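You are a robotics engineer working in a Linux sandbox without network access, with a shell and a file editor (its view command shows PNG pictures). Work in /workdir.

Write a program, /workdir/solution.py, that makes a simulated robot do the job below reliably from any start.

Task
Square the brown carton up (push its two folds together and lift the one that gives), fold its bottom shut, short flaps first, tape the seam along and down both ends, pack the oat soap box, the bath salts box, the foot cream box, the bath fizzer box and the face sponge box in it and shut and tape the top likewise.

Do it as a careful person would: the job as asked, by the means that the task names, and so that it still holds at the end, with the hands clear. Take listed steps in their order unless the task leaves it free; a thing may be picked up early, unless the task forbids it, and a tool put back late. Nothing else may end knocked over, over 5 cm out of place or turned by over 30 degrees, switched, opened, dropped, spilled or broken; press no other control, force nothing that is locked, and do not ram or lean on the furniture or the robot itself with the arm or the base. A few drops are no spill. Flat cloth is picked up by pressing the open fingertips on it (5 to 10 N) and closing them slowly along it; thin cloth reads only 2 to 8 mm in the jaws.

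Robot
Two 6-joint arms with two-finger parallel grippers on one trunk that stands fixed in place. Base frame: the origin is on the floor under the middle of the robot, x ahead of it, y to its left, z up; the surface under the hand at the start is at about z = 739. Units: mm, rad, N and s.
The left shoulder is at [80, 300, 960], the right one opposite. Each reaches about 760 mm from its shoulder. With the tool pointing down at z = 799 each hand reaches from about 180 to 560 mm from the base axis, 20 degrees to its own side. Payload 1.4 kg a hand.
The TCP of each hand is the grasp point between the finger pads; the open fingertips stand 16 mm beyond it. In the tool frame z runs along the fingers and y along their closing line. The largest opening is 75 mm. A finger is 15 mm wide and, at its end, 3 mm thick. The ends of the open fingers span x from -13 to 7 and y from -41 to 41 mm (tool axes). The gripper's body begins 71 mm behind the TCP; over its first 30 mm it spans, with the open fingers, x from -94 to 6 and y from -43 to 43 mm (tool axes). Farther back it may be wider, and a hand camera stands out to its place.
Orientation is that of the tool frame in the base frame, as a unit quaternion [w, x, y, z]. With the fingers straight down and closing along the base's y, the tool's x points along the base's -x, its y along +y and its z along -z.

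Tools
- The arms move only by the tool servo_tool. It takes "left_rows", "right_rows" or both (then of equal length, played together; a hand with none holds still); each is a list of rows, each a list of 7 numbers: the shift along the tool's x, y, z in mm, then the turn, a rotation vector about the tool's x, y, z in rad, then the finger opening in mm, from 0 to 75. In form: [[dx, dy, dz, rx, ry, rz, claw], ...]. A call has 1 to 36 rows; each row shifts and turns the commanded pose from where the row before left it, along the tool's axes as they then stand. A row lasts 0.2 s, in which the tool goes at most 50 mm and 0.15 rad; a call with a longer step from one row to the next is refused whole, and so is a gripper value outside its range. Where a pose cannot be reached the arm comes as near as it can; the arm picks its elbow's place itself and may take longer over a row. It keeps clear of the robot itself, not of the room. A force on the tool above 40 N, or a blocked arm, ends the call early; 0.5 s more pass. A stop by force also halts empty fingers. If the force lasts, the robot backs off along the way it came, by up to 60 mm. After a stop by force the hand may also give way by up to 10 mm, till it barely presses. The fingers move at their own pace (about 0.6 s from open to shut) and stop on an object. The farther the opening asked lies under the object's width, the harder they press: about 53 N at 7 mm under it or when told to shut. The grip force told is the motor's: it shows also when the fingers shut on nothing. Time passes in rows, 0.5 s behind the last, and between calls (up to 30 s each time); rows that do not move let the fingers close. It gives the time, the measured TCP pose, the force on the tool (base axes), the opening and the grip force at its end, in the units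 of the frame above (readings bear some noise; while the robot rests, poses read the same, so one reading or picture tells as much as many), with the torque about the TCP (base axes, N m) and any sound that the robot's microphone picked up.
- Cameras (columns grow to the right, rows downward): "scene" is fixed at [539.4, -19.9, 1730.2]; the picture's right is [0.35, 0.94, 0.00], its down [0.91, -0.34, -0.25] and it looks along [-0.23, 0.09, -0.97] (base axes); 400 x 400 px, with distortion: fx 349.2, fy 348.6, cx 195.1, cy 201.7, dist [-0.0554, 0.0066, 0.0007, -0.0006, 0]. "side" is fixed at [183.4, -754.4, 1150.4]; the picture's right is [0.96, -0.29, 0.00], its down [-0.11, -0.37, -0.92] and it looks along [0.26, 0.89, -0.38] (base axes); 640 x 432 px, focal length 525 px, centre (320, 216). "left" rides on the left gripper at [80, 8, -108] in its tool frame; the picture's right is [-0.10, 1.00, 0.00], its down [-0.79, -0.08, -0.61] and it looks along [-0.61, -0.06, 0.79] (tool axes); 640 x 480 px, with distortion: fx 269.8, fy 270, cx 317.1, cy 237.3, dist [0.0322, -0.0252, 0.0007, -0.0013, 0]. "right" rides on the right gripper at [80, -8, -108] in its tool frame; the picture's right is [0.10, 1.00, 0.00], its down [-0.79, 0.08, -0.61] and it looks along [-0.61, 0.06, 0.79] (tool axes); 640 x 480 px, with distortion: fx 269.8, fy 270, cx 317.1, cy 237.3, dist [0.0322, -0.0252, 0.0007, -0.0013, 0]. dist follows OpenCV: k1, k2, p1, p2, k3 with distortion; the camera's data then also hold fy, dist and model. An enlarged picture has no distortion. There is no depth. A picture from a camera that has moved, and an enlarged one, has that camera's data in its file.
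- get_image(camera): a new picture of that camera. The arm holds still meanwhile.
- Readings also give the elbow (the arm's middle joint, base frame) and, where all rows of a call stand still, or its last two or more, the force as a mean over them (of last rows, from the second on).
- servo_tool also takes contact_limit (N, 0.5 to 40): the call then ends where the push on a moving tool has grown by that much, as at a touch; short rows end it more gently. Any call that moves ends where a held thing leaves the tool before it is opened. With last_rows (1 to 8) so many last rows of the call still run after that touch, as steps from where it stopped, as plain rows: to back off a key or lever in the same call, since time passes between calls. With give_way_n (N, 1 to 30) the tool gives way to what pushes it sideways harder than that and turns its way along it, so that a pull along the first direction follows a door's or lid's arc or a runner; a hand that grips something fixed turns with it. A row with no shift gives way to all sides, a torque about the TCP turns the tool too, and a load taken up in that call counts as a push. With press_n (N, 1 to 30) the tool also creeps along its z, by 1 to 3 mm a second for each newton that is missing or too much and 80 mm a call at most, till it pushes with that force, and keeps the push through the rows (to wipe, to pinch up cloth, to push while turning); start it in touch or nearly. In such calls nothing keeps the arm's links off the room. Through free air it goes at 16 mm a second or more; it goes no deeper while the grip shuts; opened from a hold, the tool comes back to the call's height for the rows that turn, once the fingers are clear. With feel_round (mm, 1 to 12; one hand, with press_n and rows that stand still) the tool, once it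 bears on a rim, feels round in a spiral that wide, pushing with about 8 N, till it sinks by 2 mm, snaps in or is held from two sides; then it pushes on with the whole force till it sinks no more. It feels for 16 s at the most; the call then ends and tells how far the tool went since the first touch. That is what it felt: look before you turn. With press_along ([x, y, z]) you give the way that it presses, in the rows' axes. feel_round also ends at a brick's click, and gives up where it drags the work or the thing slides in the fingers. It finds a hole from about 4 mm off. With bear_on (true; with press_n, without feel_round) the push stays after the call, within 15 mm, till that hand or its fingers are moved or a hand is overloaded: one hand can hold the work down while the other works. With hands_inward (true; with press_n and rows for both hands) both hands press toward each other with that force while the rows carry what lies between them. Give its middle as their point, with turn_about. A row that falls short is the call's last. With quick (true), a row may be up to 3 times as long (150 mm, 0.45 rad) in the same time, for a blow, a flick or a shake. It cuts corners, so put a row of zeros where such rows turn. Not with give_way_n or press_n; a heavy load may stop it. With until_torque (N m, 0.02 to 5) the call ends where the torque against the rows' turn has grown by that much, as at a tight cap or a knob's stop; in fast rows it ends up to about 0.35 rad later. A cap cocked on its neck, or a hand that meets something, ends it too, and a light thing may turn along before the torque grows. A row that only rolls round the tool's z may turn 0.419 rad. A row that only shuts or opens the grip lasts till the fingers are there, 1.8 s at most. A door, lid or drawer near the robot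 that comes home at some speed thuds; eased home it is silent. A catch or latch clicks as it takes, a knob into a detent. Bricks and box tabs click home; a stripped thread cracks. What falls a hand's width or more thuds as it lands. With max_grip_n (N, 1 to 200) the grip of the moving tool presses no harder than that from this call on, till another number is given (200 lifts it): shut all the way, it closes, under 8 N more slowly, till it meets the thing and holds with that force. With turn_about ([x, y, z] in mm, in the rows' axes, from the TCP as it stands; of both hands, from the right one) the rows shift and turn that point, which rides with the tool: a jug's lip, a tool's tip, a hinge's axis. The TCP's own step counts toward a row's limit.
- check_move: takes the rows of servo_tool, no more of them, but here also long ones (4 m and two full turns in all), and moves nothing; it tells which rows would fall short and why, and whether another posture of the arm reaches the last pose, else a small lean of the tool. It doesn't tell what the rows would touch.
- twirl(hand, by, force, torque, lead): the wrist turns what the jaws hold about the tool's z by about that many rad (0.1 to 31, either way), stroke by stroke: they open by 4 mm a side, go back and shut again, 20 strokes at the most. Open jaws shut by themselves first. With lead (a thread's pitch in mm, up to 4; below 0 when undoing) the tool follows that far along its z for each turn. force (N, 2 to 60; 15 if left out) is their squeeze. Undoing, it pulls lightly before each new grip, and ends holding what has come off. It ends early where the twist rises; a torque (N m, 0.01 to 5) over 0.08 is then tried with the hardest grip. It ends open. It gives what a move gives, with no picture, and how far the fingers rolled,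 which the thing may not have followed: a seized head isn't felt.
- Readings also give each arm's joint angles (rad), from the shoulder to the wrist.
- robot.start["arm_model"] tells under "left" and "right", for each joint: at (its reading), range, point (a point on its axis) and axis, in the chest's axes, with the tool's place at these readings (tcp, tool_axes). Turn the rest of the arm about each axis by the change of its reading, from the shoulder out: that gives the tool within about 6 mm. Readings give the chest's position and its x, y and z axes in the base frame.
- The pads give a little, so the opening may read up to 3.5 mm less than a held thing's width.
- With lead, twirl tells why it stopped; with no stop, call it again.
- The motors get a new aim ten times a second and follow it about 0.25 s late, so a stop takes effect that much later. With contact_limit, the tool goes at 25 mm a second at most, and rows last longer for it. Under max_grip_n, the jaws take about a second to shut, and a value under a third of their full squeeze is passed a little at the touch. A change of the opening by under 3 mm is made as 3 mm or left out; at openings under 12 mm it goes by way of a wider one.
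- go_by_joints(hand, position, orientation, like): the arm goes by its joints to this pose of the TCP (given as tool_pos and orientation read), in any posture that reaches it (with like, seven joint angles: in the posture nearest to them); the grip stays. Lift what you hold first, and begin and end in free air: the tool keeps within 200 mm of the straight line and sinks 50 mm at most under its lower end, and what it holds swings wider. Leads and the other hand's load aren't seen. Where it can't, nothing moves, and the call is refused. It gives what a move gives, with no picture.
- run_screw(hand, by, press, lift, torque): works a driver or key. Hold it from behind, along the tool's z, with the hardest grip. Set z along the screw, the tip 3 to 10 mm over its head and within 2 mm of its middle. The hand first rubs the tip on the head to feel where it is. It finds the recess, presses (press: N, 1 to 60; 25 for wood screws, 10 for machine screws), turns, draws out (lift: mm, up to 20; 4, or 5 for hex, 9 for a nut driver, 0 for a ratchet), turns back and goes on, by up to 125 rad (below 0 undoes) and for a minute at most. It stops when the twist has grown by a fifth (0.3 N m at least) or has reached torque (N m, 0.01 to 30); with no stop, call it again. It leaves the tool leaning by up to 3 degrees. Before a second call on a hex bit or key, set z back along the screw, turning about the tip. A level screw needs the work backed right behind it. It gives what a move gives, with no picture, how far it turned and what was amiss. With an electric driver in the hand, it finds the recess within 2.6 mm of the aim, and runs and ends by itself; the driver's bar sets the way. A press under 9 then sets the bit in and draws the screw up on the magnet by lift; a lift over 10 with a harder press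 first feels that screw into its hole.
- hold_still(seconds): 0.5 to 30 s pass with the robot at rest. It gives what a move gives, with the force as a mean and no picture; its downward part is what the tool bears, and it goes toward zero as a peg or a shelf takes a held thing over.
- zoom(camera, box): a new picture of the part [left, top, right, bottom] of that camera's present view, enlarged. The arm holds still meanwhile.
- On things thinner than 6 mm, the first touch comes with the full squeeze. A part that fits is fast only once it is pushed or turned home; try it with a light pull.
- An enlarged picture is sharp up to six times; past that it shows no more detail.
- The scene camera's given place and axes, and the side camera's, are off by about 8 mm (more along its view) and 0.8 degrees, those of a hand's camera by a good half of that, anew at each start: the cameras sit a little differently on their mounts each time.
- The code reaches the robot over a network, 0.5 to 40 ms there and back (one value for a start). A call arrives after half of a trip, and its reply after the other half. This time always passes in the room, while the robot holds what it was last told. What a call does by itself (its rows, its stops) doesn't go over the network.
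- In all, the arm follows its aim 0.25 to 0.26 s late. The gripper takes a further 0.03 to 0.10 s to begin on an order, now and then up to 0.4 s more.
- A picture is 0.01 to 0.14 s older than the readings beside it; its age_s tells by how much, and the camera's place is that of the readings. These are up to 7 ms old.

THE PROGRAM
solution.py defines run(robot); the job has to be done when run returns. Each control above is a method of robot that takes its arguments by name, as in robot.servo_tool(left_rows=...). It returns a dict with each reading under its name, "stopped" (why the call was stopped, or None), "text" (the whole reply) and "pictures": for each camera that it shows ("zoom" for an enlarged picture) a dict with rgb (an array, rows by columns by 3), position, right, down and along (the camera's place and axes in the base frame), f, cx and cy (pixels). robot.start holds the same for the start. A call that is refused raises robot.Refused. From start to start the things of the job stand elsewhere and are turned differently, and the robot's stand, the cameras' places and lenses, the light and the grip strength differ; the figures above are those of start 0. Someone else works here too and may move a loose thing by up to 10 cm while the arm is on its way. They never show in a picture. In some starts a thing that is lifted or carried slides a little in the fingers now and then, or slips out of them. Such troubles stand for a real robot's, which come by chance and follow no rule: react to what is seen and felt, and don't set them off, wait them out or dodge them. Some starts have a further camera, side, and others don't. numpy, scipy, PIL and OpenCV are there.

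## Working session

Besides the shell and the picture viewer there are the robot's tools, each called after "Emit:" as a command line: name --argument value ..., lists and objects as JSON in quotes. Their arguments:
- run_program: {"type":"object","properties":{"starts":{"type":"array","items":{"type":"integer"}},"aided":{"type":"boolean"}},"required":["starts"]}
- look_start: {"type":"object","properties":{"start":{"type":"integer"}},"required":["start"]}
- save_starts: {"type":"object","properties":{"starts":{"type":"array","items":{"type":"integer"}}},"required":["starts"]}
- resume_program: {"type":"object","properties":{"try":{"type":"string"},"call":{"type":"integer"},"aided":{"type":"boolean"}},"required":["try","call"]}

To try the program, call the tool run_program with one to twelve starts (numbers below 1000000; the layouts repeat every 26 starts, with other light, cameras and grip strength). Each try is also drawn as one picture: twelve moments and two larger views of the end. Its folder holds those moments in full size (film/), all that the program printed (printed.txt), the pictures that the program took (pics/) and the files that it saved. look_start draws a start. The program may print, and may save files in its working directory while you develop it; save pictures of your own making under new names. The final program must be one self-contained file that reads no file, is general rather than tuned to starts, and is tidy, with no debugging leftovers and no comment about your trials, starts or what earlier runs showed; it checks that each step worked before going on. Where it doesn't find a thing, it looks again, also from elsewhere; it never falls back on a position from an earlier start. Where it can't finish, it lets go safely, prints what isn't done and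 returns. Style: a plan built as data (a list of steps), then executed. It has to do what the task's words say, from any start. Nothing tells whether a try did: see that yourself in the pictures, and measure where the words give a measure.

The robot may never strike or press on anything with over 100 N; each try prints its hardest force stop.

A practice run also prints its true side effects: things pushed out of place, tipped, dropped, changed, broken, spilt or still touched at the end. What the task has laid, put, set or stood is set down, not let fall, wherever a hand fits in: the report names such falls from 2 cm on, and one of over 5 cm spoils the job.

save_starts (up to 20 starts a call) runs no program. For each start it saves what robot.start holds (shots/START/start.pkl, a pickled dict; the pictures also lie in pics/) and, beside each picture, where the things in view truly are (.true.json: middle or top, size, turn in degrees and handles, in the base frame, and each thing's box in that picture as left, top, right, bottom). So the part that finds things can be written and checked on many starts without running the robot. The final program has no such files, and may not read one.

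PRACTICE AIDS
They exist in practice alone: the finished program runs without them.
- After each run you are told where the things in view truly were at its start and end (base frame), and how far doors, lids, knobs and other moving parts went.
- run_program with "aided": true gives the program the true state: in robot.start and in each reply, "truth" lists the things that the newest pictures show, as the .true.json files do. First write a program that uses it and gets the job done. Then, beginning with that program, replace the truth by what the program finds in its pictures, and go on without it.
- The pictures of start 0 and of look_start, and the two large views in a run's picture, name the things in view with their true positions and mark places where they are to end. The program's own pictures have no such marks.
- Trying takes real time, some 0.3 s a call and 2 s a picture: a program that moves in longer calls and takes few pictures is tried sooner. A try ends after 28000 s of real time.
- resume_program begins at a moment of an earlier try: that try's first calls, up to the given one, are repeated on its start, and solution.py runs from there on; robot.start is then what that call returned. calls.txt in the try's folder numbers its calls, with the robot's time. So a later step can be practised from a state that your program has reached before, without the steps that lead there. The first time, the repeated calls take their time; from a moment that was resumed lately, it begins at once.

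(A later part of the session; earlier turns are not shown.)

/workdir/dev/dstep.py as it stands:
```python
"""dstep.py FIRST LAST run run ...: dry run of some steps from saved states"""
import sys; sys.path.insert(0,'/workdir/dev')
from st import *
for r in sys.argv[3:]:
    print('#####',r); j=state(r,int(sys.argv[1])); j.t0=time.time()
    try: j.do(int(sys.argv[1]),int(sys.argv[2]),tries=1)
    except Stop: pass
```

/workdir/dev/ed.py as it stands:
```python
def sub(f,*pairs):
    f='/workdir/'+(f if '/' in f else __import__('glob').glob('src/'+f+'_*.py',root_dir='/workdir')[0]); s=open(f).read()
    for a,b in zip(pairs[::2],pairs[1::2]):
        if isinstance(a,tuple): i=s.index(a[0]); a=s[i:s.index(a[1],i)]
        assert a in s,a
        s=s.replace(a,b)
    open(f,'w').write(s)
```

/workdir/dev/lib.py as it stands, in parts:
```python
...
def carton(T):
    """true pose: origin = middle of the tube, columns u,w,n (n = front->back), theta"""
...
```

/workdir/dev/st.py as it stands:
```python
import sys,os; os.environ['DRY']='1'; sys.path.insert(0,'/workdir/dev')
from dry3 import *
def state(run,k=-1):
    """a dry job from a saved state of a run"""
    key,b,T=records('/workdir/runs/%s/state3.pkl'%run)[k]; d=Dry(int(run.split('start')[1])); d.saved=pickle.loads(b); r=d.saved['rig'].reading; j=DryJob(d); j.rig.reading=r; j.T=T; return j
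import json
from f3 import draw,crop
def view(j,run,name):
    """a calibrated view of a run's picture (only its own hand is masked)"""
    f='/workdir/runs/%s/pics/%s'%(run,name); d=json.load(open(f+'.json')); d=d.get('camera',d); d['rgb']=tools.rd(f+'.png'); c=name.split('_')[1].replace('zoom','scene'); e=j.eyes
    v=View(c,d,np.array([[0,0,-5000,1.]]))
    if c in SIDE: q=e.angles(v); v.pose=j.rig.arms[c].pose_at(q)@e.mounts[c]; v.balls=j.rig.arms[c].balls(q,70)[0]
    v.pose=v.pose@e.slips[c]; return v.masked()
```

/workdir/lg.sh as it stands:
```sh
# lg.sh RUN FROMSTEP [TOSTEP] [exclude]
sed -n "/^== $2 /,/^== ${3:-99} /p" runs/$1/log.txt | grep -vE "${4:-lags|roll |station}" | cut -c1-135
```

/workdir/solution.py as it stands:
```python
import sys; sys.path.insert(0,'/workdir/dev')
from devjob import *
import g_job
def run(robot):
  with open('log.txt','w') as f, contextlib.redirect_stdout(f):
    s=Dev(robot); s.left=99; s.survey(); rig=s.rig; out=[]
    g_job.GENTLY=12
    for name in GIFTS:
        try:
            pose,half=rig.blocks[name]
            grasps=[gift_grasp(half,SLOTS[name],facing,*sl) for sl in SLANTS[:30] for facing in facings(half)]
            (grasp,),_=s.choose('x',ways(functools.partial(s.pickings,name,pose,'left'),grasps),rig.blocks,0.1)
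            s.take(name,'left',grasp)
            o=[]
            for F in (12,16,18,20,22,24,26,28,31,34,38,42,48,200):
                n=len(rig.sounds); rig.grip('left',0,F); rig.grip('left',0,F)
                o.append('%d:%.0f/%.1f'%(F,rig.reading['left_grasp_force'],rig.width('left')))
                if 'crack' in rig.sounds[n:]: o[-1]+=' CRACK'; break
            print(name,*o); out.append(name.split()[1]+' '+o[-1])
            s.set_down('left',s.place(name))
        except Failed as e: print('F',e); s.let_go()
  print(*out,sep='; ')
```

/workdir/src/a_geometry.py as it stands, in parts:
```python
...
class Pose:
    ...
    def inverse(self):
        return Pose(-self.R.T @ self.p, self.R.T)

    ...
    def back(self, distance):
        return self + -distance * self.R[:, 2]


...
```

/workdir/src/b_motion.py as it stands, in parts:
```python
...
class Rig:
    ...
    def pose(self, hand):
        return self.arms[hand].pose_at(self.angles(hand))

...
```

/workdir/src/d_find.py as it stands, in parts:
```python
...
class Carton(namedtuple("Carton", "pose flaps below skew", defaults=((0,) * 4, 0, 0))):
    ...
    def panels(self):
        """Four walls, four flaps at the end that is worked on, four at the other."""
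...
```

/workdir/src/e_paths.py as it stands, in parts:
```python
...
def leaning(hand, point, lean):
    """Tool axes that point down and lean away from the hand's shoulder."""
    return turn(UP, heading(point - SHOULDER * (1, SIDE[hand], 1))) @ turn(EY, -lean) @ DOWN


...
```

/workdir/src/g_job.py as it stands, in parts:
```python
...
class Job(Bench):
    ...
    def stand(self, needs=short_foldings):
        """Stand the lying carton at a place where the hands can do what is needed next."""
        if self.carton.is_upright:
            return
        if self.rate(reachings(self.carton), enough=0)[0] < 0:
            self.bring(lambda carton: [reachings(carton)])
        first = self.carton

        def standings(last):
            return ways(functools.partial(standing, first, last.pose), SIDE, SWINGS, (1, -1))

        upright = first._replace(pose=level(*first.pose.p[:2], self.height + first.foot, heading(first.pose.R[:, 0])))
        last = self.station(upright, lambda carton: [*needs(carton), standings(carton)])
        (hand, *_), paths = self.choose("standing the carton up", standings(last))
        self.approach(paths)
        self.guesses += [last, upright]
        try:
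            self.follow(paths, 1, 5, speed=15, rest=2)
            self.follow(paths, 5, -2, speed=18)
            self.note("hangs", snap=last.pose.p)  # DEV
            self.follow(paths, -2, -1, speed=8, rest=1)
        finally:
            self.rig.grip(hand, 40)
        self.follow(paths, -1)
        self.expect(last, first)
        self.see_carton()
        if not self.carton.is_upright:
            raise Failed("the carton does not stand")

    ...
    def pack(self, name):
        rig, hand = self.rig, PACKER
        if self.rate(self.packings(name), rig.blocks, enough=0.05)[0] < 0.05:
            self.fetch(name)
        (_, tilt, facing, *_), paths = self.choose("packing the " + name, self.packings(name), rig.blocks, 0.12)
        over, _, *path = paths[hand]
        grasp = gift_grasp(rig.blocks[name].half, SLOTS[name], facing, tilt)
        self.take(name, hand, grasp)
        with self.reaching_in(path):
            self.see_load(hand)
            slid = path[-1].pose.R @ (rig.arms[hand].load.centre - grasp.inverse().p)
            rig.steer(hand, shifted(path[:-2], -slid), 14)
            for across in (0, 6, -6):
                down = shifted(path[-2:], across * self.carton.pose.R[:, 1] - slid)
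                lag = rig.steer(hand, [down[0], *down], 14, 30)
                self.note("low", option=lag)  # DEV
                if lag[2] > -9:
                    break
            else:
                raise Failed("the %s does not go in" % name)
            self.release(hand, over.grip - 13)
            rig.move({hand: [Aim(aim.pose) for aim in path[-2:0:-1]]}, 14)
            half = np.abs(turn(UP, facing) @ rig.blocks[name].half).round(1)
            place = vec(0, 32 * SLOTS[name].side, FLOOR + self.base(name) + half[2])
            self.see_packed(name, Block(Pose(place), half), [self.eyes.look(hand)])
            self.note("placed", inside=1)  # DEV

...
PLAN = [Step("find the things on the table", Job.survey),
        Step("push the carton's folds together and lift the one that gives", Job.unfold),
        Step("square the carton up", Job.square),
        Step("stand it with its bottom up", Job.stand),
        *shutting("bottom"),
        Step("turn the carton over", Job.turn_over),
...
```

```bash
cd /workdir; cat > /tmp/e2.py <<'F'
import sys; sys.path.insert(0,'/workdir/dev')
from ed import sub
sub('a','import functools\n','import contextlib\nimport functools\n')
sub('e',('    near, roots = [','    return {PACKER: [aim(BRIM'),'''    near = [Block(at, half + (2, 3, 0)) for at, half in carton.panels()[:8]]

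    def aim(z, inward, lean):
        at = carton.pose @ (pose + (z - pose.p[2]) * UP)
        at = Pose(at.p, leaning(PACKER, at.p, lean) @ leaning(PACKER, at.p, 0).T @ at.R)
        aside = (1 - inward) * pose.back(62).p[1] - (carton.pose.inverse() @ at).back(62).p[1]
        return Aim(at + aside * carton.pose.R[:, 1], 0, ZERO, near)

''')
F
python3 /tmp/e2.py; (timeout 550 python3 dev/dstep.py 8 15 093_start15 093_start16 093_start18 093_start19 093_start22 093_start32 > /tmp/a.txt 2>&1 &  timeout 550 python3 dev/dstep.py 8 15  093_start24 093_start29 093_start35 093_start36 093_start38 > /tmp/b.txt 2>&1; wait); cat /tmp/a.txt /tmp/b.txt | grep -E "####|packing|gap in|station|!|:|Error" | sed 's/packing the//; s/ box//; s/cpu[0-9]*//' | cut -c1-60 | paste -s -d' ' | sed 's/#####/\n/g; s/  */ /g'; echo; for s in 15 16 18 19 22 32 24 29 35 36 38; do echo $s $(sh lg.sh 093_start$s 8 15 lags | grep -E "packing the|gap in|station" | sed 's/packing the//; s/ box//' | awk '{for(i=1;i<=NF;i++) if($i ~ /^-?0\./){print $i;break}}'); done
```

```text
 093_start15 station 0.22 (404 -44 59.8 0) bath salts 0.19 (12 0 0 0 20) oat soap 0.26 (0 0 0 180 20) the gap in the carton 0.15 (0 20) foot cream 0.22 (12 0 180 180 20) face sponge 0.14 (12 0 180 0 20) bath fizzer 0.15 (5 0 180 180 20) 
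 093_start16 station 0.21 (470 28.6 66.9 0) bath salts 0.24 (12 0 180 0 20) oat soap 0.15 (5 0 0 180 20) the gap in the carton 0.17 (0 20) foot cream 0.19 (12 0 0 180 20) face sponge 0.18 (12 0 0 0 20) bath fizzer 0.14 (5 0 270 180 20) 
 093_start18 station 0.22 (422 -18.1 67.2 0) bath salts 0.15 (12 -8 0 180 20) oat soap 0.15 (5 0 180 180 20) the gap in the carton 0.17 (0 20) foot cream 0.23 (12 0 0 180 20) face sponge 0.14 (12 0 90 0 20) bath fizzer 0.17 (5 0 180 180 20) 
 093_start19 station 0.20 (481 104 74.6 0) bath salts 0.32 (12 0 0 0 20) oat soap 0.13 (5 0 180 0 20) the gap in the carton 0.19 (180 20) foot cream 0.18 (12 0 180 0 20) face sponge 0.27 (12 0 180 0 20) bath fizzer 0.20 (5 0 90 180 20) 
 093_start22 station 0.12 (421 -58.9 67.3 0) bath salts 0.19 (12 0 0 180 20) oat soap 0.14 (0 0 0 180 20) the gap in the carton 0.11 (0 20) foot cream 0.07 (12 0 180 180 20) face sponge 0.18 (12 0 180 180 20) bath fizzer 0.14 (0 0 180 180 20) 
 093_start32 station 0.07 (368 -102 62.3 0) bath salts 0.11 (12 -8 180 180 20) oat soap 0.10 (0 -8 0 180 20) the gap in the carton 0.08 (0 20) ! ('left', 642, 580, 565, 281, 228) margin 0.33 ['gift tra foot cream 0.11 (12 -8 180 180 20) face sponge 0.11 (12 -8 0 180 20) bath fizzer 0.10 (0 -8 0 180 20) 
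 093_start24 station 0.25 (456 41.7 75.3 0) ! ('left', 642, 580, 565, 281, 228) margin 0.43 ['gift tra bath salts 0.22 (12 0 180 0 20) oat soap 0.18 (5 0 0 180 20) the gap in the carton 0.16 (0 20) foot cream 0.22 (12 0 0 180 20) face sponge 0.18 (12 0 0 0 20) bath fizzer 0.17 (5 0 90 180 20) 
 093_start29 station 0.14 (388 -99.7 59.6 0) bath salts 0.14 (12 -8 0 180 20) oat soap 0.13 (0 0 0 180 20) the gap in the carton 0.13 (0 20) foot cream 0.13 (12 0 0 180 20) face sponge 0.06 (12 -8 270 180 20) bath fizzer 0.13 (5 -8 180 180 20) 
 093_start35 station 0.06 (386 -97.8 59.4 0) bath salts 0.18 (12 0 0 180 20) ! ('left', 642, 580, 565, 281, 228) margin 0.28 ['gift tra oat soap 0.15 (0 -8 0 180 20) the gap in the carton 0.07 (0 20) foot cream 0.12 (12 -8 0 180 20) ! ('left', 642, 584, 218, 123) margin 0.36 ['wall'] ! ('left', 642, 584, 238) margin 0.36 ['wall'] face sponge 0.15 (12 0 0 180 20) bath fizzer 0.15 (0 -8 0 180 20) 
 093_start36 station 0.17 (480 138 103 0) bath salts 0.33 (12 0 0 0 20) oat soap 0.17 (5 0 0 0 20) the gap in the carton 0.22 (180 20) foot cream 0.22 (12 0 180 0 20) face sponge 0.28 (12 0 270 0 20) bath fizzer 0.17 (5 0 180 0 20) 
 093_start38 station 0.23 (414 2.05 85.7 0) bath salts 0.15 (12 0 0 0 20) oat soap 0.19 (5 0 180 0 20) the gap in the carton 0.24 (180 20) foot cream 0.23 (12 0 180 0 20) face sponge 0.29 (12 0 180 0 20) bath fizzer 0.18 (5 0 180 0 20) 

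15 0.24 0.19 0.20 0.14 0.24 0.14 0.12
16 0.25 0.24 0.14 0.14 0.14 0.18 0.28 0.13
18 0.22 0.13 0.15 0.14 0.06 0.22 0.21 0.21 0.21
19 0.20 0.32 0.18 0.14 0.19 0.25 0.13
22 0.12 0.19 0.13 0.09 0.06 0.07 0.18 0.14
32 0.08 0.11 0.11
24 0.25 0.22 0.13 0.13 0.12 0.18 0.12
29 0.14 0.14 0.14 0.12 0.06 0.13 0.06 0.13
35 0.06 0.18 0.15 0.07 0.13 0.15 0.15
36 0.23 0.33 0.24 0.17 0.18 0.18 0.26 0.22
38 0.25 0.13 0.25 0.24 0.06 0.22 0.32 0.17
```

```bash
cd /workdir; cat > build.py <<'F'
"""Concatenate src/*.py into solution.py (without inter-module imports and DEV lines)."""
import glob,re,sys
head='''"""Square up a flat carton, fold and tape its bottom, pack five boxes in it, and fold and tape its top.

The job is the list PLAN at the end of the file. The sections before it hold, in turn: the arms'
geometry, their motion, the cameras, the finding of things, the hands' paths, the state of the
table, and the steps.
"""
'''
parts=[]
for f in sorted(glob.glob('/workdir/src/[a-g]_*.py')):
    L=[l for l in open(f).read().splitlines() if '# DEV' not in l and not re.match(r'from [a-g]_\w+ import',l)]
    parts.append('\n'.join(L).strip('\n'))
open(sys.argv[1] if sys.argv[1:] else '/workdir/solution.py','w').write(head+'\n\n\n'.join(parts)+'\n')
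F
python3 build.py /tmp/final.py; wc /tmp/final.py; python3 -m pyflakes /tmp/final.py 2>&1 | head; awk 'length>120' /tmp/final.py | wc -l; grep -n "DEV" src/*.py | grep -v "self.note" | cut -c1-170; (timeout 550 python3 dev/dstep.py 3 6 093_start17 093_start16 093_start19 093_start22  > /tmp/a.txt 2>&1 &  timeout 550 python3 dev/dstep.py 3 6  093_start29 093_start35 093_start36 093_start32 > /tmp/b.txt 2>&1; wait); cat /tmp/a.txt /tmp/b.txt | grep -E "####|standing|creasing|station|!|:|Error" | sed 's/the carton up//; s/ a flap//; s/cpu[0-9]*//' | cut -c1-60 | paste -s -d' ' | sed 's/#####/\n/g; s/  */ /g'; echo; for s in 17 16 19 22 29 35 36 32; do echo $s $(sh lg.sh 093_start$s 3 6 lags | grep -E "standing|creasing|station" | awk '{for(i=1;i<=NF;i++) if($i ~ /^-?0\./){print $i;break}}'); done
```

```text
  2395  14349 114726 /tmp/final.py
python3.13: No module named pyflakes
6
src/b_motion.py:207:            self.lags = getattr(self, "lags", [])[-20:] + ["%d,%d/%d,%d" % (*lags["left"][:2], *lags["right"][:2])]  # DEV
src/c_vision.py:232:        self.x = x  # DEV
src/d_find.py:269:        find_gift.support = support  # DEV
src/d_find.py:283:    find_gun.support = support  # DEV
src/d_find.py:436:    bare_spots.contrasts = contrasts  # DEV
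src/f_bench.py:39:    def note(self, *what, **how):  # DEV
src/f_bench.py:40:        pass  # DEV
src/f_bench.py:189:                self.supports = [fit[1] for fit in fits]  # DEV
src/g_job.py:489:        o = []  # DEV
src/g_job.py:493:            n = len(rig.sounds)  # DEV
src/g_job.py:497:            o.append("%d,%d,%d" % tuple(((place[0], 0, place[1]) - lag).round()) + "".join(w[0].upper() for w in rig.sounds[n:]))  # DEV

 093_start17 station 0.07 (490 143 73.9 137) standing 0.19 (right -72 -1) station 0.25 (490 143 73.9 0) creasing 0.49 (left 36 1 0) creasing 0.38 (left -36 -1 0) station 0.25 (490 143 73.9 0) station 0.01 (505 82.5 154 222) station 0.05 (513 72.5 154 90.7) station 0.05 (535 52.5 150 66) station 0.15 (535 52.5 150 0) creasing 0.25 (left -60 -1 22) creasing 0.26 (left 36 1 44) 
 093_start16 station 0.15 (450 34.9 61.8 70.1) standing 0.30 (right -48 -1) station 0.25 (450 34.9 61.8 0) creasing 0.46 (left 36 1 0) creasing 0.28 (left -36 -1 0) station 0.25 (450 34.9 61.8 0) station 0.11 (465 -5.06 -14.2 195) station 0.25 (465 -5.06 166 0) creasing 0.25 (left -60 -1 0) creasing 0.27 (left 36 1 44) 
 093_start19 station -0.00 (408 176 93.8 76) standing 0.10 (right -72 -1) station 0.21 (408 176 93.8 0) creasing 0.54 (left 36 1 0) creasing 0.44 (left -36 -1 0) station 0.21 (408 176 93.8 0) station 0.09 (483 15.7 158 305) station 0.14 (476 25.7 159 116) station 0.25 (476 25.7 159 0) creasing 0.25 (left -60 -1 -44) creasing 0.27 (left 36 1 22) 
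 093_start22 station 0.08 (506 -74.8 106 115) standing 0.19 (left 72 1) station 0.19 (506 -74.8 106 0) creasing 0.19 (right 48 1 0) creasing 0.32 (right -36 -1 0) station 0.25 (506 -74.8 106 0) station 0.05 (506 -105 146 110) station 0.06 (491 -130 142 74.7) station 0.16 (491 -130 142 0) creasing 0.25 (left -60 -1 -44) creasing 0.17 (right 72 -1 44) 
 093_start29 station 0.03 (451 -94.1 99.7 57.5) standing 0.13 (left 60 1) station 0.24 (451 -94.1 99.7 0) creasing 0.29 (right 48 1 0) creasing 0.56 (right -36 -1 0) station 0.24 (451 -94.1 99.7 0) station 0.12 (466 -154 140 142) station 0.15 (473 -124 144 63) station 0.25 (473 -124 144 0) creasing 0.25 (left -60 -1 -22) creasing 0.25 (right 72 -1 44) 
 093_start35 station 0.10 (406 -167 72.4 99) standing 0.21 (right -48 -1) station 0.23 (406 -167 72.4 0) creasing 0.29 (right 36 1 0) creasing 0.23 (right -36 -1 22) station 0.23 (406 -167 72.4 0) station 0.09 (466 -147 144 207) station 0.12 (466 -147 143 71.6) station 0.22 (466 -147 143 0) creasing 0.25 (left -60 -1 -44) creasing 0.22 (right 72 -1 44) 
 093_start36 station 0.13 (418 171 68.8 172) standing 0.26 (right -60 -1) station 0.25 (418 171 68.8 0) creasing 0.39 (left 24 1 0) creasing 0.38 (left -24 -1 0) station 0.25 (418 171 68.8 0) station 0.01 (523 50.6 153 327) station 0.11 (470 40.6 164 142) station 0.10 (485 55.6 158 49) station 0.20 (485 55.6 158 0) creasing 0.25 (left -60 -1 -44) creasing 0.27 (left 36 1 0) 
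 093_start32 station 0.13 (407 -152 115 163) standing 0.30 (left 60 1) station 0.25 (407 -152 115 0) creasing 0.39 (right 24 1 0) creasing 0.38 (right -24 -1 0) station 0.25 (407 -152 115 0) station 0.09 (467 -142 143 117) station 0.19 (467 -142 143 0) creasing 0.25 (left -60 -1 -44) creasing 0.22 (right 72 -1 44) 

17 0.07 0.19
16 0.15 0.27 0.25 0.58 0.28 0.25 0.11 0.15 0.23 0.23 0.30
19 -0.00 0.10 0.23 0.54 0.51 0.25 0.10 0.13 0.14 0.25 0.25 0.33
22 0.08 0.19 0.16 0.25 0.31 0.40 0.20 0.08 0.09 0.16 0.25 0.19
29 0.03 0.13 0.23 0.31 0.59 0.22 0.11 0.14 0.24 0.24 0.25
35 0.10 0.21 0.18 0.25 0.23 0.20 0.09 0.10 0.17 0.22 0.20
36 0.13 0.26 0.25 0.39 0.40 0.25 0.04 0.08 0.16 0.16 0.29
32 0.13 0.30 0.20 0.40 0.38 0.20 0.09 0.19 0.20 0.14
```

```bash
cd /workdir; python3 build.py; python3 -c "import solution; print(len(solution.PLAN))"
```

```text
19
```

Emit:
run_program --starts '[40,41,42,43,44,45,46,47,48,49,50,51]'

```text
start 40: the program ran to its end; ended at 1583 s after 793 calls; force stops 0; side effects: none; picture: runs/096_start40/film.png
truly, at the start (base frame, mm): brown carton middle [392.0, -91.0, 737.0], turned -93.0 degrees; oat soap box middle [350.0, 125.0, 758.0], turned 14.0 degrees; brown carton inside top [347.0, -88.0, 814.0], turned -93.0 degrees; bath salts box middle [326.0, 212.0, 761.0], turned 19.0 degrees; foot cream box middle [432.0, 196.0, 758.0], turned -72.0 degrees; bath fizzer box middle [522.0, 174.0, 762.0], turned -78.0 degrees; face sponge box middle [494.0, 260.0, 757.0], turned -69.0 degrees; gift tray middle [419.0, 192.0, 742.0], turned -74.0 degrees; brown carton left bottom flap middle [309.0, -51.0, 743.0], turned to 0.0 degrees (shut 90.0, open 0.0); brown carton front bottom flap middle [303.0, -86.0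, 737.0], turned to 0.0 degrees (shut 90.0, open 0.0); brown carton left wall middle [394.0, -56.0, 743.0], turned to 2.0 degrees (shut 90.0, open 0.0); brown carton back bottom flap middle [295.0, -236.0, 746.0], turned to 0.0 degrees (shut 90.0, open 0.0); brown carton back wall middle [383.0, -241.0, 746.0], turned to 178.0 degrees (shut 90.0, open 0.0); brown carton right bottom flap middle [296.0, -271.0, 739.0], turned to -0.0 degrees (shut 90.0, open 0.0); brown carton left top flap middle [479.0, -61.0, 743.0], turned to 0.0 degrees (shut 90.0, open 0.0); brown carton front top flap middle [481.0, -96.0, 737.0], turned to 0.0 degrees (shut 90.0, open 0.0)
truly, at the end (base frame, mm): brown carton middle [538.0, -78.0, 787.0], turned -51.0 degrees; oat soap box middle [441.0, -158.0, 758.0], turned 129.0 degrees; brown carton inside top [479.0, -126.0, 743.0], turned -51.0 degrees; bath salts box middle [518.0, -98.0, 761.0], turned -50.0 degrees; foot cream box middle [481.0, -129.0, 758.0], turned 129.0 degrees; bath fizzer box middle [457.0, -147.0, 794.0], turned 127.0 degrees; face sponge box middle [506.0, -108.0, 795.0], turned 130.0 degrees; brown carton back top flap middle [449.0, -150.0, 838.0], turned to 90.3 degrees (shut 90.0, open 0.0); brown carton back wall middle [419.0, -174.0, 787.0], turned to 90.1 degrees (shut 90.0, open 0.0); brown carton left top flap middle [432.0, -69.0, 834.0], turned to 90.0 degrees (shut 90.0, open 0.0); red tape gun middle [374.0, -475.0, 771.0], turned -1.0 degrees; brown carton right top flap middle [525.0, -183.0, 834.0], turned to 90.0 degrees (shut 90.0, open 0.0); gift tray middle [419.0, 192.0, 742.0], turned -74.0 degrees; tape tray middle [379.0, -476.0, 742.0], turned -93.0 degrees; brown carton front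 top flap middle [509.0, -102.0, 838.0], turned to 90.3 degrees (shut 90.0, open 0.0); brown carton left wall middle [408.0, -39.0, 787.0], turned to 89.9 degrees (shut 90.0, open 0.0)
truly, parts that move: brown carton left bottom flap turns from 90 (shut) to 0 (open) degrees: 0 at the start, 0 to 144.4 on the way, 89.7 at the end; brown carton front bottom flap turns from 90 (shut) to 0 (open) degrees: 0 at the start, 0 to 90.3 on the way, 90 at the end; brown carton left wall turns from 90 (shut) to 0 (open) degrees: 2 at the start, 2 to 99.5 on the way, 89.9 at the end; brown carton back bottom flap turns from 90 (shut) to 0 (open) degrees: 0 at the start, -2.1 to 90.3 on the way, 90 at the end; brown carton back wall turns from 90 (shut) to 0 (open) degrees: 178 at the start, 45 to 178 on the way, 90.1 at the end; brown carton right bottom flap turns from 90 (shut) to 0 (open) degrees: -0 at the start, -0 to 143.5 on the way, 89.7 at the end; brown carton left top flap turns from 90 (shut) to 0 (open) degrees: 0 at the start, -1.1 to 143.2 on the way, 90 at the end; brown carton front top flap turns from 90 (shut) to 0 (open) degrees: 0 at the start, -1.7 to 90.3 on the way, 90.3 at the end
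make room between them: the gap between the boxes is too narrow

start 41: the program ran to its end; ended at 1501 s after 722 calls; force stops 0; side effects: none; picture: runs/096_start41/film.png
truly, at the start (base frame, mm): brown carton middle [437.0, -17.0, 736.0], turned -82.0 degrees; oat soap box middle [320.0, 330.0, 757.0], turned -66.0 degrees; brown carton inside top [393.0, -23.0, 813.0], turned -82.0 degrees; bath salts box middle [402.0, 368.0, 760.0], turned -61.0 degrees; foot cream box middle [404.0, 261.0, 757.0], turned -152.0 degrees; bath fizzer box middle [397.0, 169.0, 761.0], turned -158.0 degrees; face sponge box middle [477.0, 210.0, 756.0], turned -149.0 degrees; brown carton left bottom flap middle [349.0, 6.0, 742.0], turned to 0.0 degrees (shut 90.0, open 0.0); brown carton front bottom flap middle [349.0, -29.0, 736.0], turned to 0.0 degrees (shut 90.0, open 0.0); gift tray middle [397.0, 274.0, 741.0], turned -154.0 degrees; brown carton back bottom flap middle [369.0, -177.0, 745.0], turned to 0.0 degrees (shut 90.0, open 0.0); brown carton left wall middle [433.0, 18.0, 742.0], turned to 2.0 degrees (shut 90.0, open 0.0); brown carton right bottom flap middle [378.0, -212.0, 738.0], turned to -0.0 degrees (shut 90.0, open 0.0); brown carton back wall middle [457.0, -166.0, 745.0], turned to 178.0 degrees (shut 90.0, open 0.0); brown carton right wall middle [462.0, -201.0, 738.0], turned to 2.0 degrees (shut 90.0, open 0.0); brown carton left top flap middle [517.0, 29.0, 742.0], turned to 0.0 degrees (shut 90.0, open 0.0)
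truly, at the end (base frame, mm): brown carton middle [535.0, -80.0, 786.0], turned -53.0 degrees; oat soap box middle [434.0, -155.0, 757.0], turned 127.0 degrees; brown carton inside top [474.0, -126.0, 742.0], turned -53.0 degrees; bath salts box middle [513.0, -94.0, 760.0], turned -53.0 degrees; foot cream box middle [473.0, -124.0, 757.0], turned -53.0 degrees; bath fizzer box middle [450.0, -143.0, 793.0], turned -53.0 degrees; face sponge box middle [502.0, -102.0, 794.0], turned 127.0 degrees; brown carton back top flap middle [443.0, -150.0, 837.0], turned to 90.3 degrees (shut 90.0, open 0.0); brown carton back wall middle [413.0, -172.0, 786.0], turned to 90.4 degrees (shut 90.0, open 0.0); gift tray middle [397.0, 274.0, 741.0], turned -154.0 degrees; brown carton left top flap middle [430.0, -67.0, 833.0], turned to 90.0 degrees (shut 90.0, open 0.0); brown carton right top flap middle [518.0, -185.0, 833.0], turned to 90.0 degrees (shut 90.0, open 0.0); brown carton front top flap middle [505.0, -103.0, 837.0], turned to 90.3 degrees (shut 90.0, open 0.0); brown carton left wall middle [407.0, -37.0, 786.0], turned to 89.6 degrees (shut 90.0, open 0.0); brown carton back bottom flap middle [443.0, -150.0, 736.0], turned to 90.0 degrees (shut 90.0, open 0.0); red tape gun middle [461.0, -433.0, 770.0], turned 11.0 degrees
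truly, parts that move: brown carton left bottom flap turns from 90 (shut) to 0 (open) degrees: 0 at the start, 0 to 145.5 on the way, 89.7 at the end; brown carton front bottom flap turns from 90 (shut) to 0 (open) degrees: 0 at the start, 0 to 90.3 on the way, 90 at the end; brown carton back bottom flap turns from 90 (shut) to 0 (open) degrees: 0 at the start, -3 to 90.3 on the way, 90 at the end; brown carton left wall turns from 90 (shut) to 0 (open) degrees: 2 at the start, 2 to 135 on the way, 89.6 at the end; brown carton right bottom flap turns from 90 (shut) to 0 (open) degrees: -0 at the start, -0 to 143.9 on the way, 89.7 at the end; brown carton back wall turns from 90 (shut) to 0 (open) degrees: 178 at the start, 45 to 178 on the way, 90.4 at the end; brown carton right wall turns from 90 (shut) to 0 (open) degrees: 2 at the start, 2 to 135 on the way, 89.6 at the end; brown carton left top flap turns from 90 (shut) to 0 (open) degrees: 0 at the start, 0 to 143.7 on the way, 90 at the end

start 42: the program ran to its end; ended at 1840 s after 950 calls; force stops 0; side effects: none; picture: runs/096_start42/film.png
truly, at the start (base frame, mm): oat soap box middle [508.0, 223.0, 764.0], turned 65.0 degrees; brown carton inside top [417.0, 18.0, 820.0], turned -101.0 degrees; bath salts box middle [426.0, 260.0, 767.0], turned 70.0 degrees; foot cream box middle [505.0, 332.0, 764.0], turned -21.0 degrees; bath fizzer box middle [579.0, 387.0, 768.0], turned -27.0 degrees; face sponge box middle [495.0, 421.0, 763.0], turned -18.0 degrees; brown carton back bottom flap middle [344.0, -120.0, 752.0], turned to 0.0 degrees (shut 90.0, open 0.0); brown carton front bottom flap middle [373.0, 27.0, 743.0], turned to 0.0 degrees (shut 90.0, open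 0.0); brown carton left bottom flap middle [384.0, 61.0, 750.0], turned to 0.0 degrees (shut 90.0, open 0.0); brown carton right bottom flap middle [341.0, -155.0, 746.0], turned to -0.0 degrees (shut 90.0, open 0.0); brown carton back wall middle [432.0, -137.0, 752.0], turned to 178.0 degrees (shut 90.0, open 0.0); brown carton left wall middle [467.0, 44.0, 750.0], turned to 2.0 degrees (shut 90.0, open 0.0); brown carton right wall middle [425.0, -172.0, 746.0], turned to 2.0 degrees (shut 90.0, open 0.0); gift tray middle [500.0, 319.0, 748.0], turned -23.0 degrees; brown carton back top flap middle [519.0, -154.0, 752.0], turned to 0.0 degrees (shut 90.0, open 0.0); brown carton front top flap middle [548.0, -7.0, 743.0], turned to 0.0 degrees (shut 90.0, open 0.0)
truly, at the end (base frame, mm): brown carton middle [426.0, -149.0, 794.0], turned 133.0 degrees; oat soap box middle [446.0, -127.0, 764.0], turned 133.0 degrees; brown carton inside top [482.0, -97.0, 749.0], turned 133.0 degrees; bath salts box middle [515.0, -65.0, 767.0], turned 133.0 degrees; foot cream box middle [481.0, -95.0, 765.0], turned -47.0 degrees; bath fizzer box middle [462.0, -117.0, 800.0], turned 132.0 degrees; face sponge box middle [508.0, -70.0, 801.0], turned -47.0 degrees; brown carton front top flap middle [454.0, -123.0, 844.0], turned to 90.3 degrees (shut 90.0, open 0.0); red tape gun middle [417.0, -378.0, 777.0], turned -4.0 degrees; tape tray middle [424.0, -376.0, 748.0], turned -97.0 degrees; brown carton right top flap middle [432.0, -44.0, 840.0], turned to 90.1 degrees (shut 90.0, open 0.0); brown carton left top flap middle [533.0, -151.0, 840.0], turned to 90.1 degrees (shut 90.0, open 0.0); gift tray middle [500.0, 319.0, 748.0], turned -23.0 degrees; brown carton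 front bottom flap middle [454.0, -123.0, 743.0], turned to 90.0 degrees (shut 90.0, open 0.0); brown carton back top flap middle [512.0, -72.0, 844.0], turned to 90.3 degrees (shut 90.0, open 0.0); brown carton right wall middle [407.0, -15.0, 794.0], turned to 90.5 degrees (shut 90.0, open 0.0)
truly, parts that move: brown carton back bottom flap turns from 90 (shut) to 0 (open) degrees: 0 at the start, -5.8 to 90.4 on the way, 90 at the end; brown carton front bottom flap turns from 90 (shut) to 0 (open) degrees: 0 at the start, 0 to 90.4 on the way, 90 at the end; brown carton left bottom flap turns from 90 (shut) to 0 (open) degrees: 0 at the start, -0.8 to 143.3 on the way, 89.7 at the end; brown carton right bottom flap turns from 90 (shut) to 0 (open) degrees: -0 at the start, -0.4 to 147 on the way, 89.7 at the end; brown carton back wall turns from 90 (shut) to 0 (open) degrees: 178 at the start, 45 to 178 on the way, 89.5 at the end; brown carton left wall turns from 90 (shut) to 0 (open) degrees: 2 at the start, 2 to 135 on the way, 90.5 at the end; brown carton right wall turns from 90 (shut) to 0 (open) degrees: 2 at the start, 2 to 135 on the way, 90.5 at the end; brown carton back top flap turns from 90 (shut) to 0 (open) degrees: 0 at the start, -1.7 to 90.4 on the way, 90.3 at the end
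tape the bottom seam along and down both ends: the tape is missing in 1 places
pack the foot cream box: the foot cream box does not show in the carton
pack the bath fizzer box: the bath fizzer box has slipped from the fingers

start 43: the program ran to its end; ended at 1245 s after 265 calls; force stops 2, the hardest at 40 N; side effects: none; picture: runs/096_start43/film.png
truly, at the start (base frame, mm): brown carton middle [501.0, 172.0, 739.0], turned -56.0 degrees; oat soap box middle [421.0, 455.0, 760.0], turned -150.0 degrees; brown carton inside top [464.0, 147.0, 816.0], turned -56.0 degrees; bath salts box middle [466.0, 377.0, 763.0], turned -145.0 degrees; foot cream box middle [360.0, 365.0, 760.0], turned 124.0 degrees; bath fizzer box middle [268.0, 362.0, 764.0], turned 118.0 degrees; face sponge box middle [316.0, 286.0, 759.0], turned 127.0 degrees; brown carton front bottom flap middle [428.0, 122.0, 739.0], turned to 0.0 degrees (shut 90.0, open 0.0); brown carton left bottom flap middle [411.0, 153.0, 745.0], turned to 0.0 degrees (shut 90.0, open 0.0); gift tray middle [372.0, 372.0, 744.0], turned 122.0 degrees; brown carton back bottom flap middle [513.0, -2.0, 748.0], turned to 0.0 degrees (shut 90.0, open 0.0); brown carton right bottom flap middle [536.0, -28.0, 742.0], turned to -0.0 degrees (shut 90.0, open 0.0); brown carton left wall middle [481.0, 201.0, 745.0], turned to 2.0 degrees (shut 90.0, open 0.0); brown carton back wall middle [586.0, 49.0, 748.0], turned to 178.0 degrees (shut 90.0, open 0.0); brown carton right wall middle [606.0, 19.0, 742.0], turned to 2.0 degrees (shut 90.0, open 0.0); brown carton left top flap middle [551.0, 249.0, 745.0], turned to 0.0 degrees (shut 90.0, open 0.0)
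truly, at the end (base frame, mm): brown carton middle [388.0, 327.0, 771.0], turned -75.0 degrees; oat soap box middle [441.0, 475.0, 760.0], turned -161.0 degrees; brown carton inside top [349.0, 294.0, 844.0], turned -75.0 degrees; bath salts box middle [468.0, 408.0, 763.0], turned -172.0 degrees; foot cream box middle [375.0, 412.0, 760.0], turned 122.0 degrees; bath fizzer box middle [274.0, 436.0, 764.0], turned 110.0 degrees; face sponge box middle [304.0, 389.0, 759.0], turned 106.0 degrees; brown carton left bottom flap middle [297.0, 334.0, 805.0], turned to -1.3 degrees (shut 90.0, open 0.0); brown carton front bottom flap middle [302.0, 304.0, 770.0], turned to 1.3 degrees (shut 90.0, open 0.0); brown carton left wall middle [379.0, 356.0, 806.0], turned to 16.4 degrees (shut 90.0, open 0.0); brown carton back bottom flap middle [341.0, 158.0, 773.0], turned to -1.3 degrees (shut 90.0, open 0.0); brown carton left top flap middle [461.0, 378.0, 809.0], turned to -1.2 degrees (shut 90.0, open 0.0); brown carton back wall middle [427.0, 181.0, 775.0], turned to 163.6 degrees (shut 90.0, open 0.0); gift tray middle [377.0, 404.0, 744.0], turned 110.0 degrees; brown carton right bottom flap middle [354.0, 130.0, 739.0], turned to 1.6 degrees (shut 90.0, open 0.0); brown carton front top flap middle [474.0, 350.0, 775.0], turned to 1.3 degrees (shut 90.0, open 0.0)
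truly, parts that move: brown carton front bottom flap turns from 90 (shut) to 0 (open) degrees: 0 at the start, -0.1 to 5.2 on the way, 1.3 at the end; brown carton left bottom flap turns from 90 (shut) to 0 (open) degrees: 0 at the start, -4.6 to 0.3 on the way, -1.3 at the end; brown carton back bottom flap turns from 90 (shut) to 0 (open) degrees: 0 at the start, -3.1 to 0.1 on the way, -1.3 at the end; brown carton right bottom flap turns from 90 (shut) to 0 (open) degrees: -0 at the start, -0 to 3.3 on the way, 1.6 at the end; brown carton left wall turns from 90 (shut) to 0 (open) degrees: 2 at the start, 2 to 95 on the way, 16.4 at the end; brown carton back wall turns from 90 (shut) to 0 (open) degrees: 178 at the start, 85 to 178 on the way, 163.6 at the end; brown carton right wall turns from 90 (shut) to 0 (open) degrees: 2 at the start, 2 to 95 on the way, 16.4 at the end; brown carton left top flap turns from 90 (shut) to 0 (open) degrees: 0 at the start, -3.7 to 0 on the way, -1.2 at the end
square the carton up: the carton does not stay square
square the carton up: stopped in row 8 (right hand): the force on the tool passed its limit at 40 N (the readings are from after the stop); the commanded pose is now the measured one
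square the carton up: stopped in row 4 (left hand): the force on the tool passed its limit at 40 N (the readings are from after the stop); the commanded pose is now the measured one
square the carton up: the carton is not to be seen
square the carton up: the carton is not to be seen
square the carton up: the carton is not to be seen
Not done: square the carton up; stand it with its bottom up; fold the short bottom flaps in; fold the long bottom flaps over them; tape the bottom seam along and down both ends; turn the carton over; bring it within reach; pack the bath salts box; pack the oat soap box; make room between them; pack the foot cream box; pack the face sponge box; pack the bath fizzer box; fold the short top flaps in; fold the long top flaps over them; tape the top seam along and down both ends; put the tape gun back

start 44: the program ran to its end; ended at 1497 s after 729 calls; force stops 0; side effects: none; picture: runs/096_start44/film.png
truly, at the start (base frame, mm): brown carton middle [442.0, -48.0, 738.0], turned -83.0 degrees; oat soap box middle [494.0, 370.0, 759.0], turned -150.0 degrees; brown carton inside top [398.0, -54.0, 814.0], turned -83.0 degrees; bath salts box middle [540.0, 293.0, 762.0], turned -145.0 degrees; foot cream box middle [434.0, 280.0, 759.0], turned 124.0 degrees; bath fizzer box middle [342.0, 276.0, 763.0], turned 118.0 degrees; face sponge box middle [391.0, 201.0, 758.0], turned 127.0 degrees; brown carton left bottom flap middle [353.0, -24.0, 744.0], turned to 0.0 degrees (shut 90.0, open 0.0); gift tray middle [446.0, 287.0, 742.0], turned 122.0 degrees; brown carton front bottom flap middle [354.0, -60.0, 738.0], turned to 0.0 degrees (shut 90.0, open 0.0); brown carton left wall middle [437.0, -13.0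, 744.0], turned to 2.0 degrees (shut 90.0, open 0.0); brown carton back bottom flap middle [373.0, -208.0, 747.0], turned to 0.0 degrees (shut 90.0, open 0.0); brown carton right bottom flap middle [381.0, -243.0, 740.0], turned to -0.0 degrees (shut 90.0, open 0.0); brown carton back wall middle [461.0, -197.0, 747.0], turned to 178.0 degrees (shut 90.0, open 0.0); brown carton left top flap middle [522.0, -2.0, 744.0], turned to 0.0 degrees (shut 90.0, open 0.0); brown carton front top flap middle [530.0, -37.0, 738.0], turned to 0.0 degrees (shut 90.0, open 0.0)
truly, at the end (base frame, mm): brown carton middle [559.0, 5.0, 788.0], turned -31.0 degrees; oat soap box middle [547.0, -21.0, 759.0], turned -31.0 degrees; brown carton inside top [519.0, -61.0, 744.0], turned -31.0 degrees; bath salts box middle [494.0, -104.0, 762.0], turned 149.0 degrees; foot cream box middle [522.0, -64.0, 759.0], turned -32.0 degrees; bath fizzer box middle [537.0, -37.0, 795.0], turned -122.0 degrees; face sponge box middle [503.0, -94.0, 796.0], turned -121.0 degrees; gift tray middle [446.0, 287.0, 742.0], turned 122.0 degrees; brown carton back top flap middle [501.0, -95.0, 839.0], turned to 90.3 degrees (shut 90.0, open 0.0); brown carton back wall middle [481.0, -128.0, 788.0], turned to 90.8 degrees (shut 90.0, open 0.0); brown carton left top flap middle [457.0, -23.0, 835.0], turned to 90.0 degrees (shut 90.0, open 0.0); red tape gun middle [487.0, -428.0, 772.0], turned 10.0 degrees; brown carton left wall middle [424.0, -4.0, 788.0], turned to 89.2 degrees (shut 90.0, open 0.0); tape tray middle [501.0, -429.0, 742.0], turned -83.0 degrees; brown carton right top flap middle [583.0, -100.0, 835.0], turned to 90.0 degrees (shut 90.0, open 0.0); brown carton back bottom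 flap middle [501.0, -95.0, 738.0], turned to 90.0 degrees (shut 90.0, open 0.0)
truly, parts that move: brown carton left bottom flap turns from 90 (shut) to 0 (open) degrees: 0 at the start, 0 to 142.9 on the way, 89.7 at the end; brown carton front bottom flap turns from 90 (shut) to 0 (open) degrees: 0 at the start, -0.7 to 90.3 on the way, 90 at the end; brown carton left wall turns from 90 (shut) to 0 (open) degrees: 2 at the start, 2 to 135 on the way, 89.2 at the end; brown carton back bottom flap turns from 90 (shut) to 0 (open) degrees: 0 at the start, -2.1 to 90.3 on the way, 90 at the end; brown carton right bottom flap turns from 90 (shut) to 0 (open) degrees: -0 at the start, -0 to 145.8 on the way, 89.7 at the end; brown carton back wall turns from 90 (shut) to 0 (open) degrees: 178 at the start, 45 to 178 on the way, 90.8 at the end; brown carton left top flap turns from 90 (shut) to 0 (open) degrees: 0 at the start, -0.6 to 145.1 on the way, 90 at the end; brown carton front top flap turns from 90 (shut) to 0 (open) degrees: 0 at the start, -2.7 to 90.3 on the way, 90.3 at the end

start 45: the program ran to its end; ended at 317 s after 125 calls; force stops 0; side effects: parcel tray l was pushed out of place; picture: runs/096_start45/film.png
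truly, at the start (base frame, mm): brown carton middle [419.0, 148.0, 735.0], turned -47.0 degrees; oat soap box middle [163.0, 467.0, 757.0], turned -53.0 degrees; brown carton inside top [387.0, 118.0, 812.0], turned -47.0 degrees; bath salts box middle [235.0, 521.0, 760.0], turned -48.0 degrees; foot cream box middle [260.0, 417.0, 757.0], turned -139.0 degrees; bath fizzer box middle [274.0, 326.0, 761.0], turned -145.0 degrees; face sponge box middle [343.0, 384.0, 756.0], turned -136.0 degrees; brown carton left bottom flap middle [333.0, 116.0, 742.0], turned to 0.0 degrees (shut 90.0, open 0.0); brown carton front bottom flap middle [354.0, 88.0, 735.0], turned to 0.0 degrees (shut 90.0, open 0.0); gift tray middle [251.0, 428.0, 740.0], turned -141.0 degrees; brown carton left wall middle [395.0, 174.0, 742.0], turned to 2.0 degrees (shut 90.0, open 0.0); brown carton back bottom flap middle [457.0, -22.0, 745.0], turned to 0.0 degrees (shut 90.0, open 0.0); brown carton left top flap middle [458.0, 232.0, 742.0], turned to 0.0 degrees (shut 90.0, open 0.0); brown carton right bottom flap middle [483.0, -45.0, 738.0], turned to -0.0 degrees (shut 90.0, open 0.0); brown carton front top flap middle [484.0, 209.0, 735.0], turned to 0.0 degrees (shut 90.0, open 0.0); brown carton back wall middle [522.0, 39.0, 745.0], turned to 178.0 degrees (shut 90.0, open 0.0)
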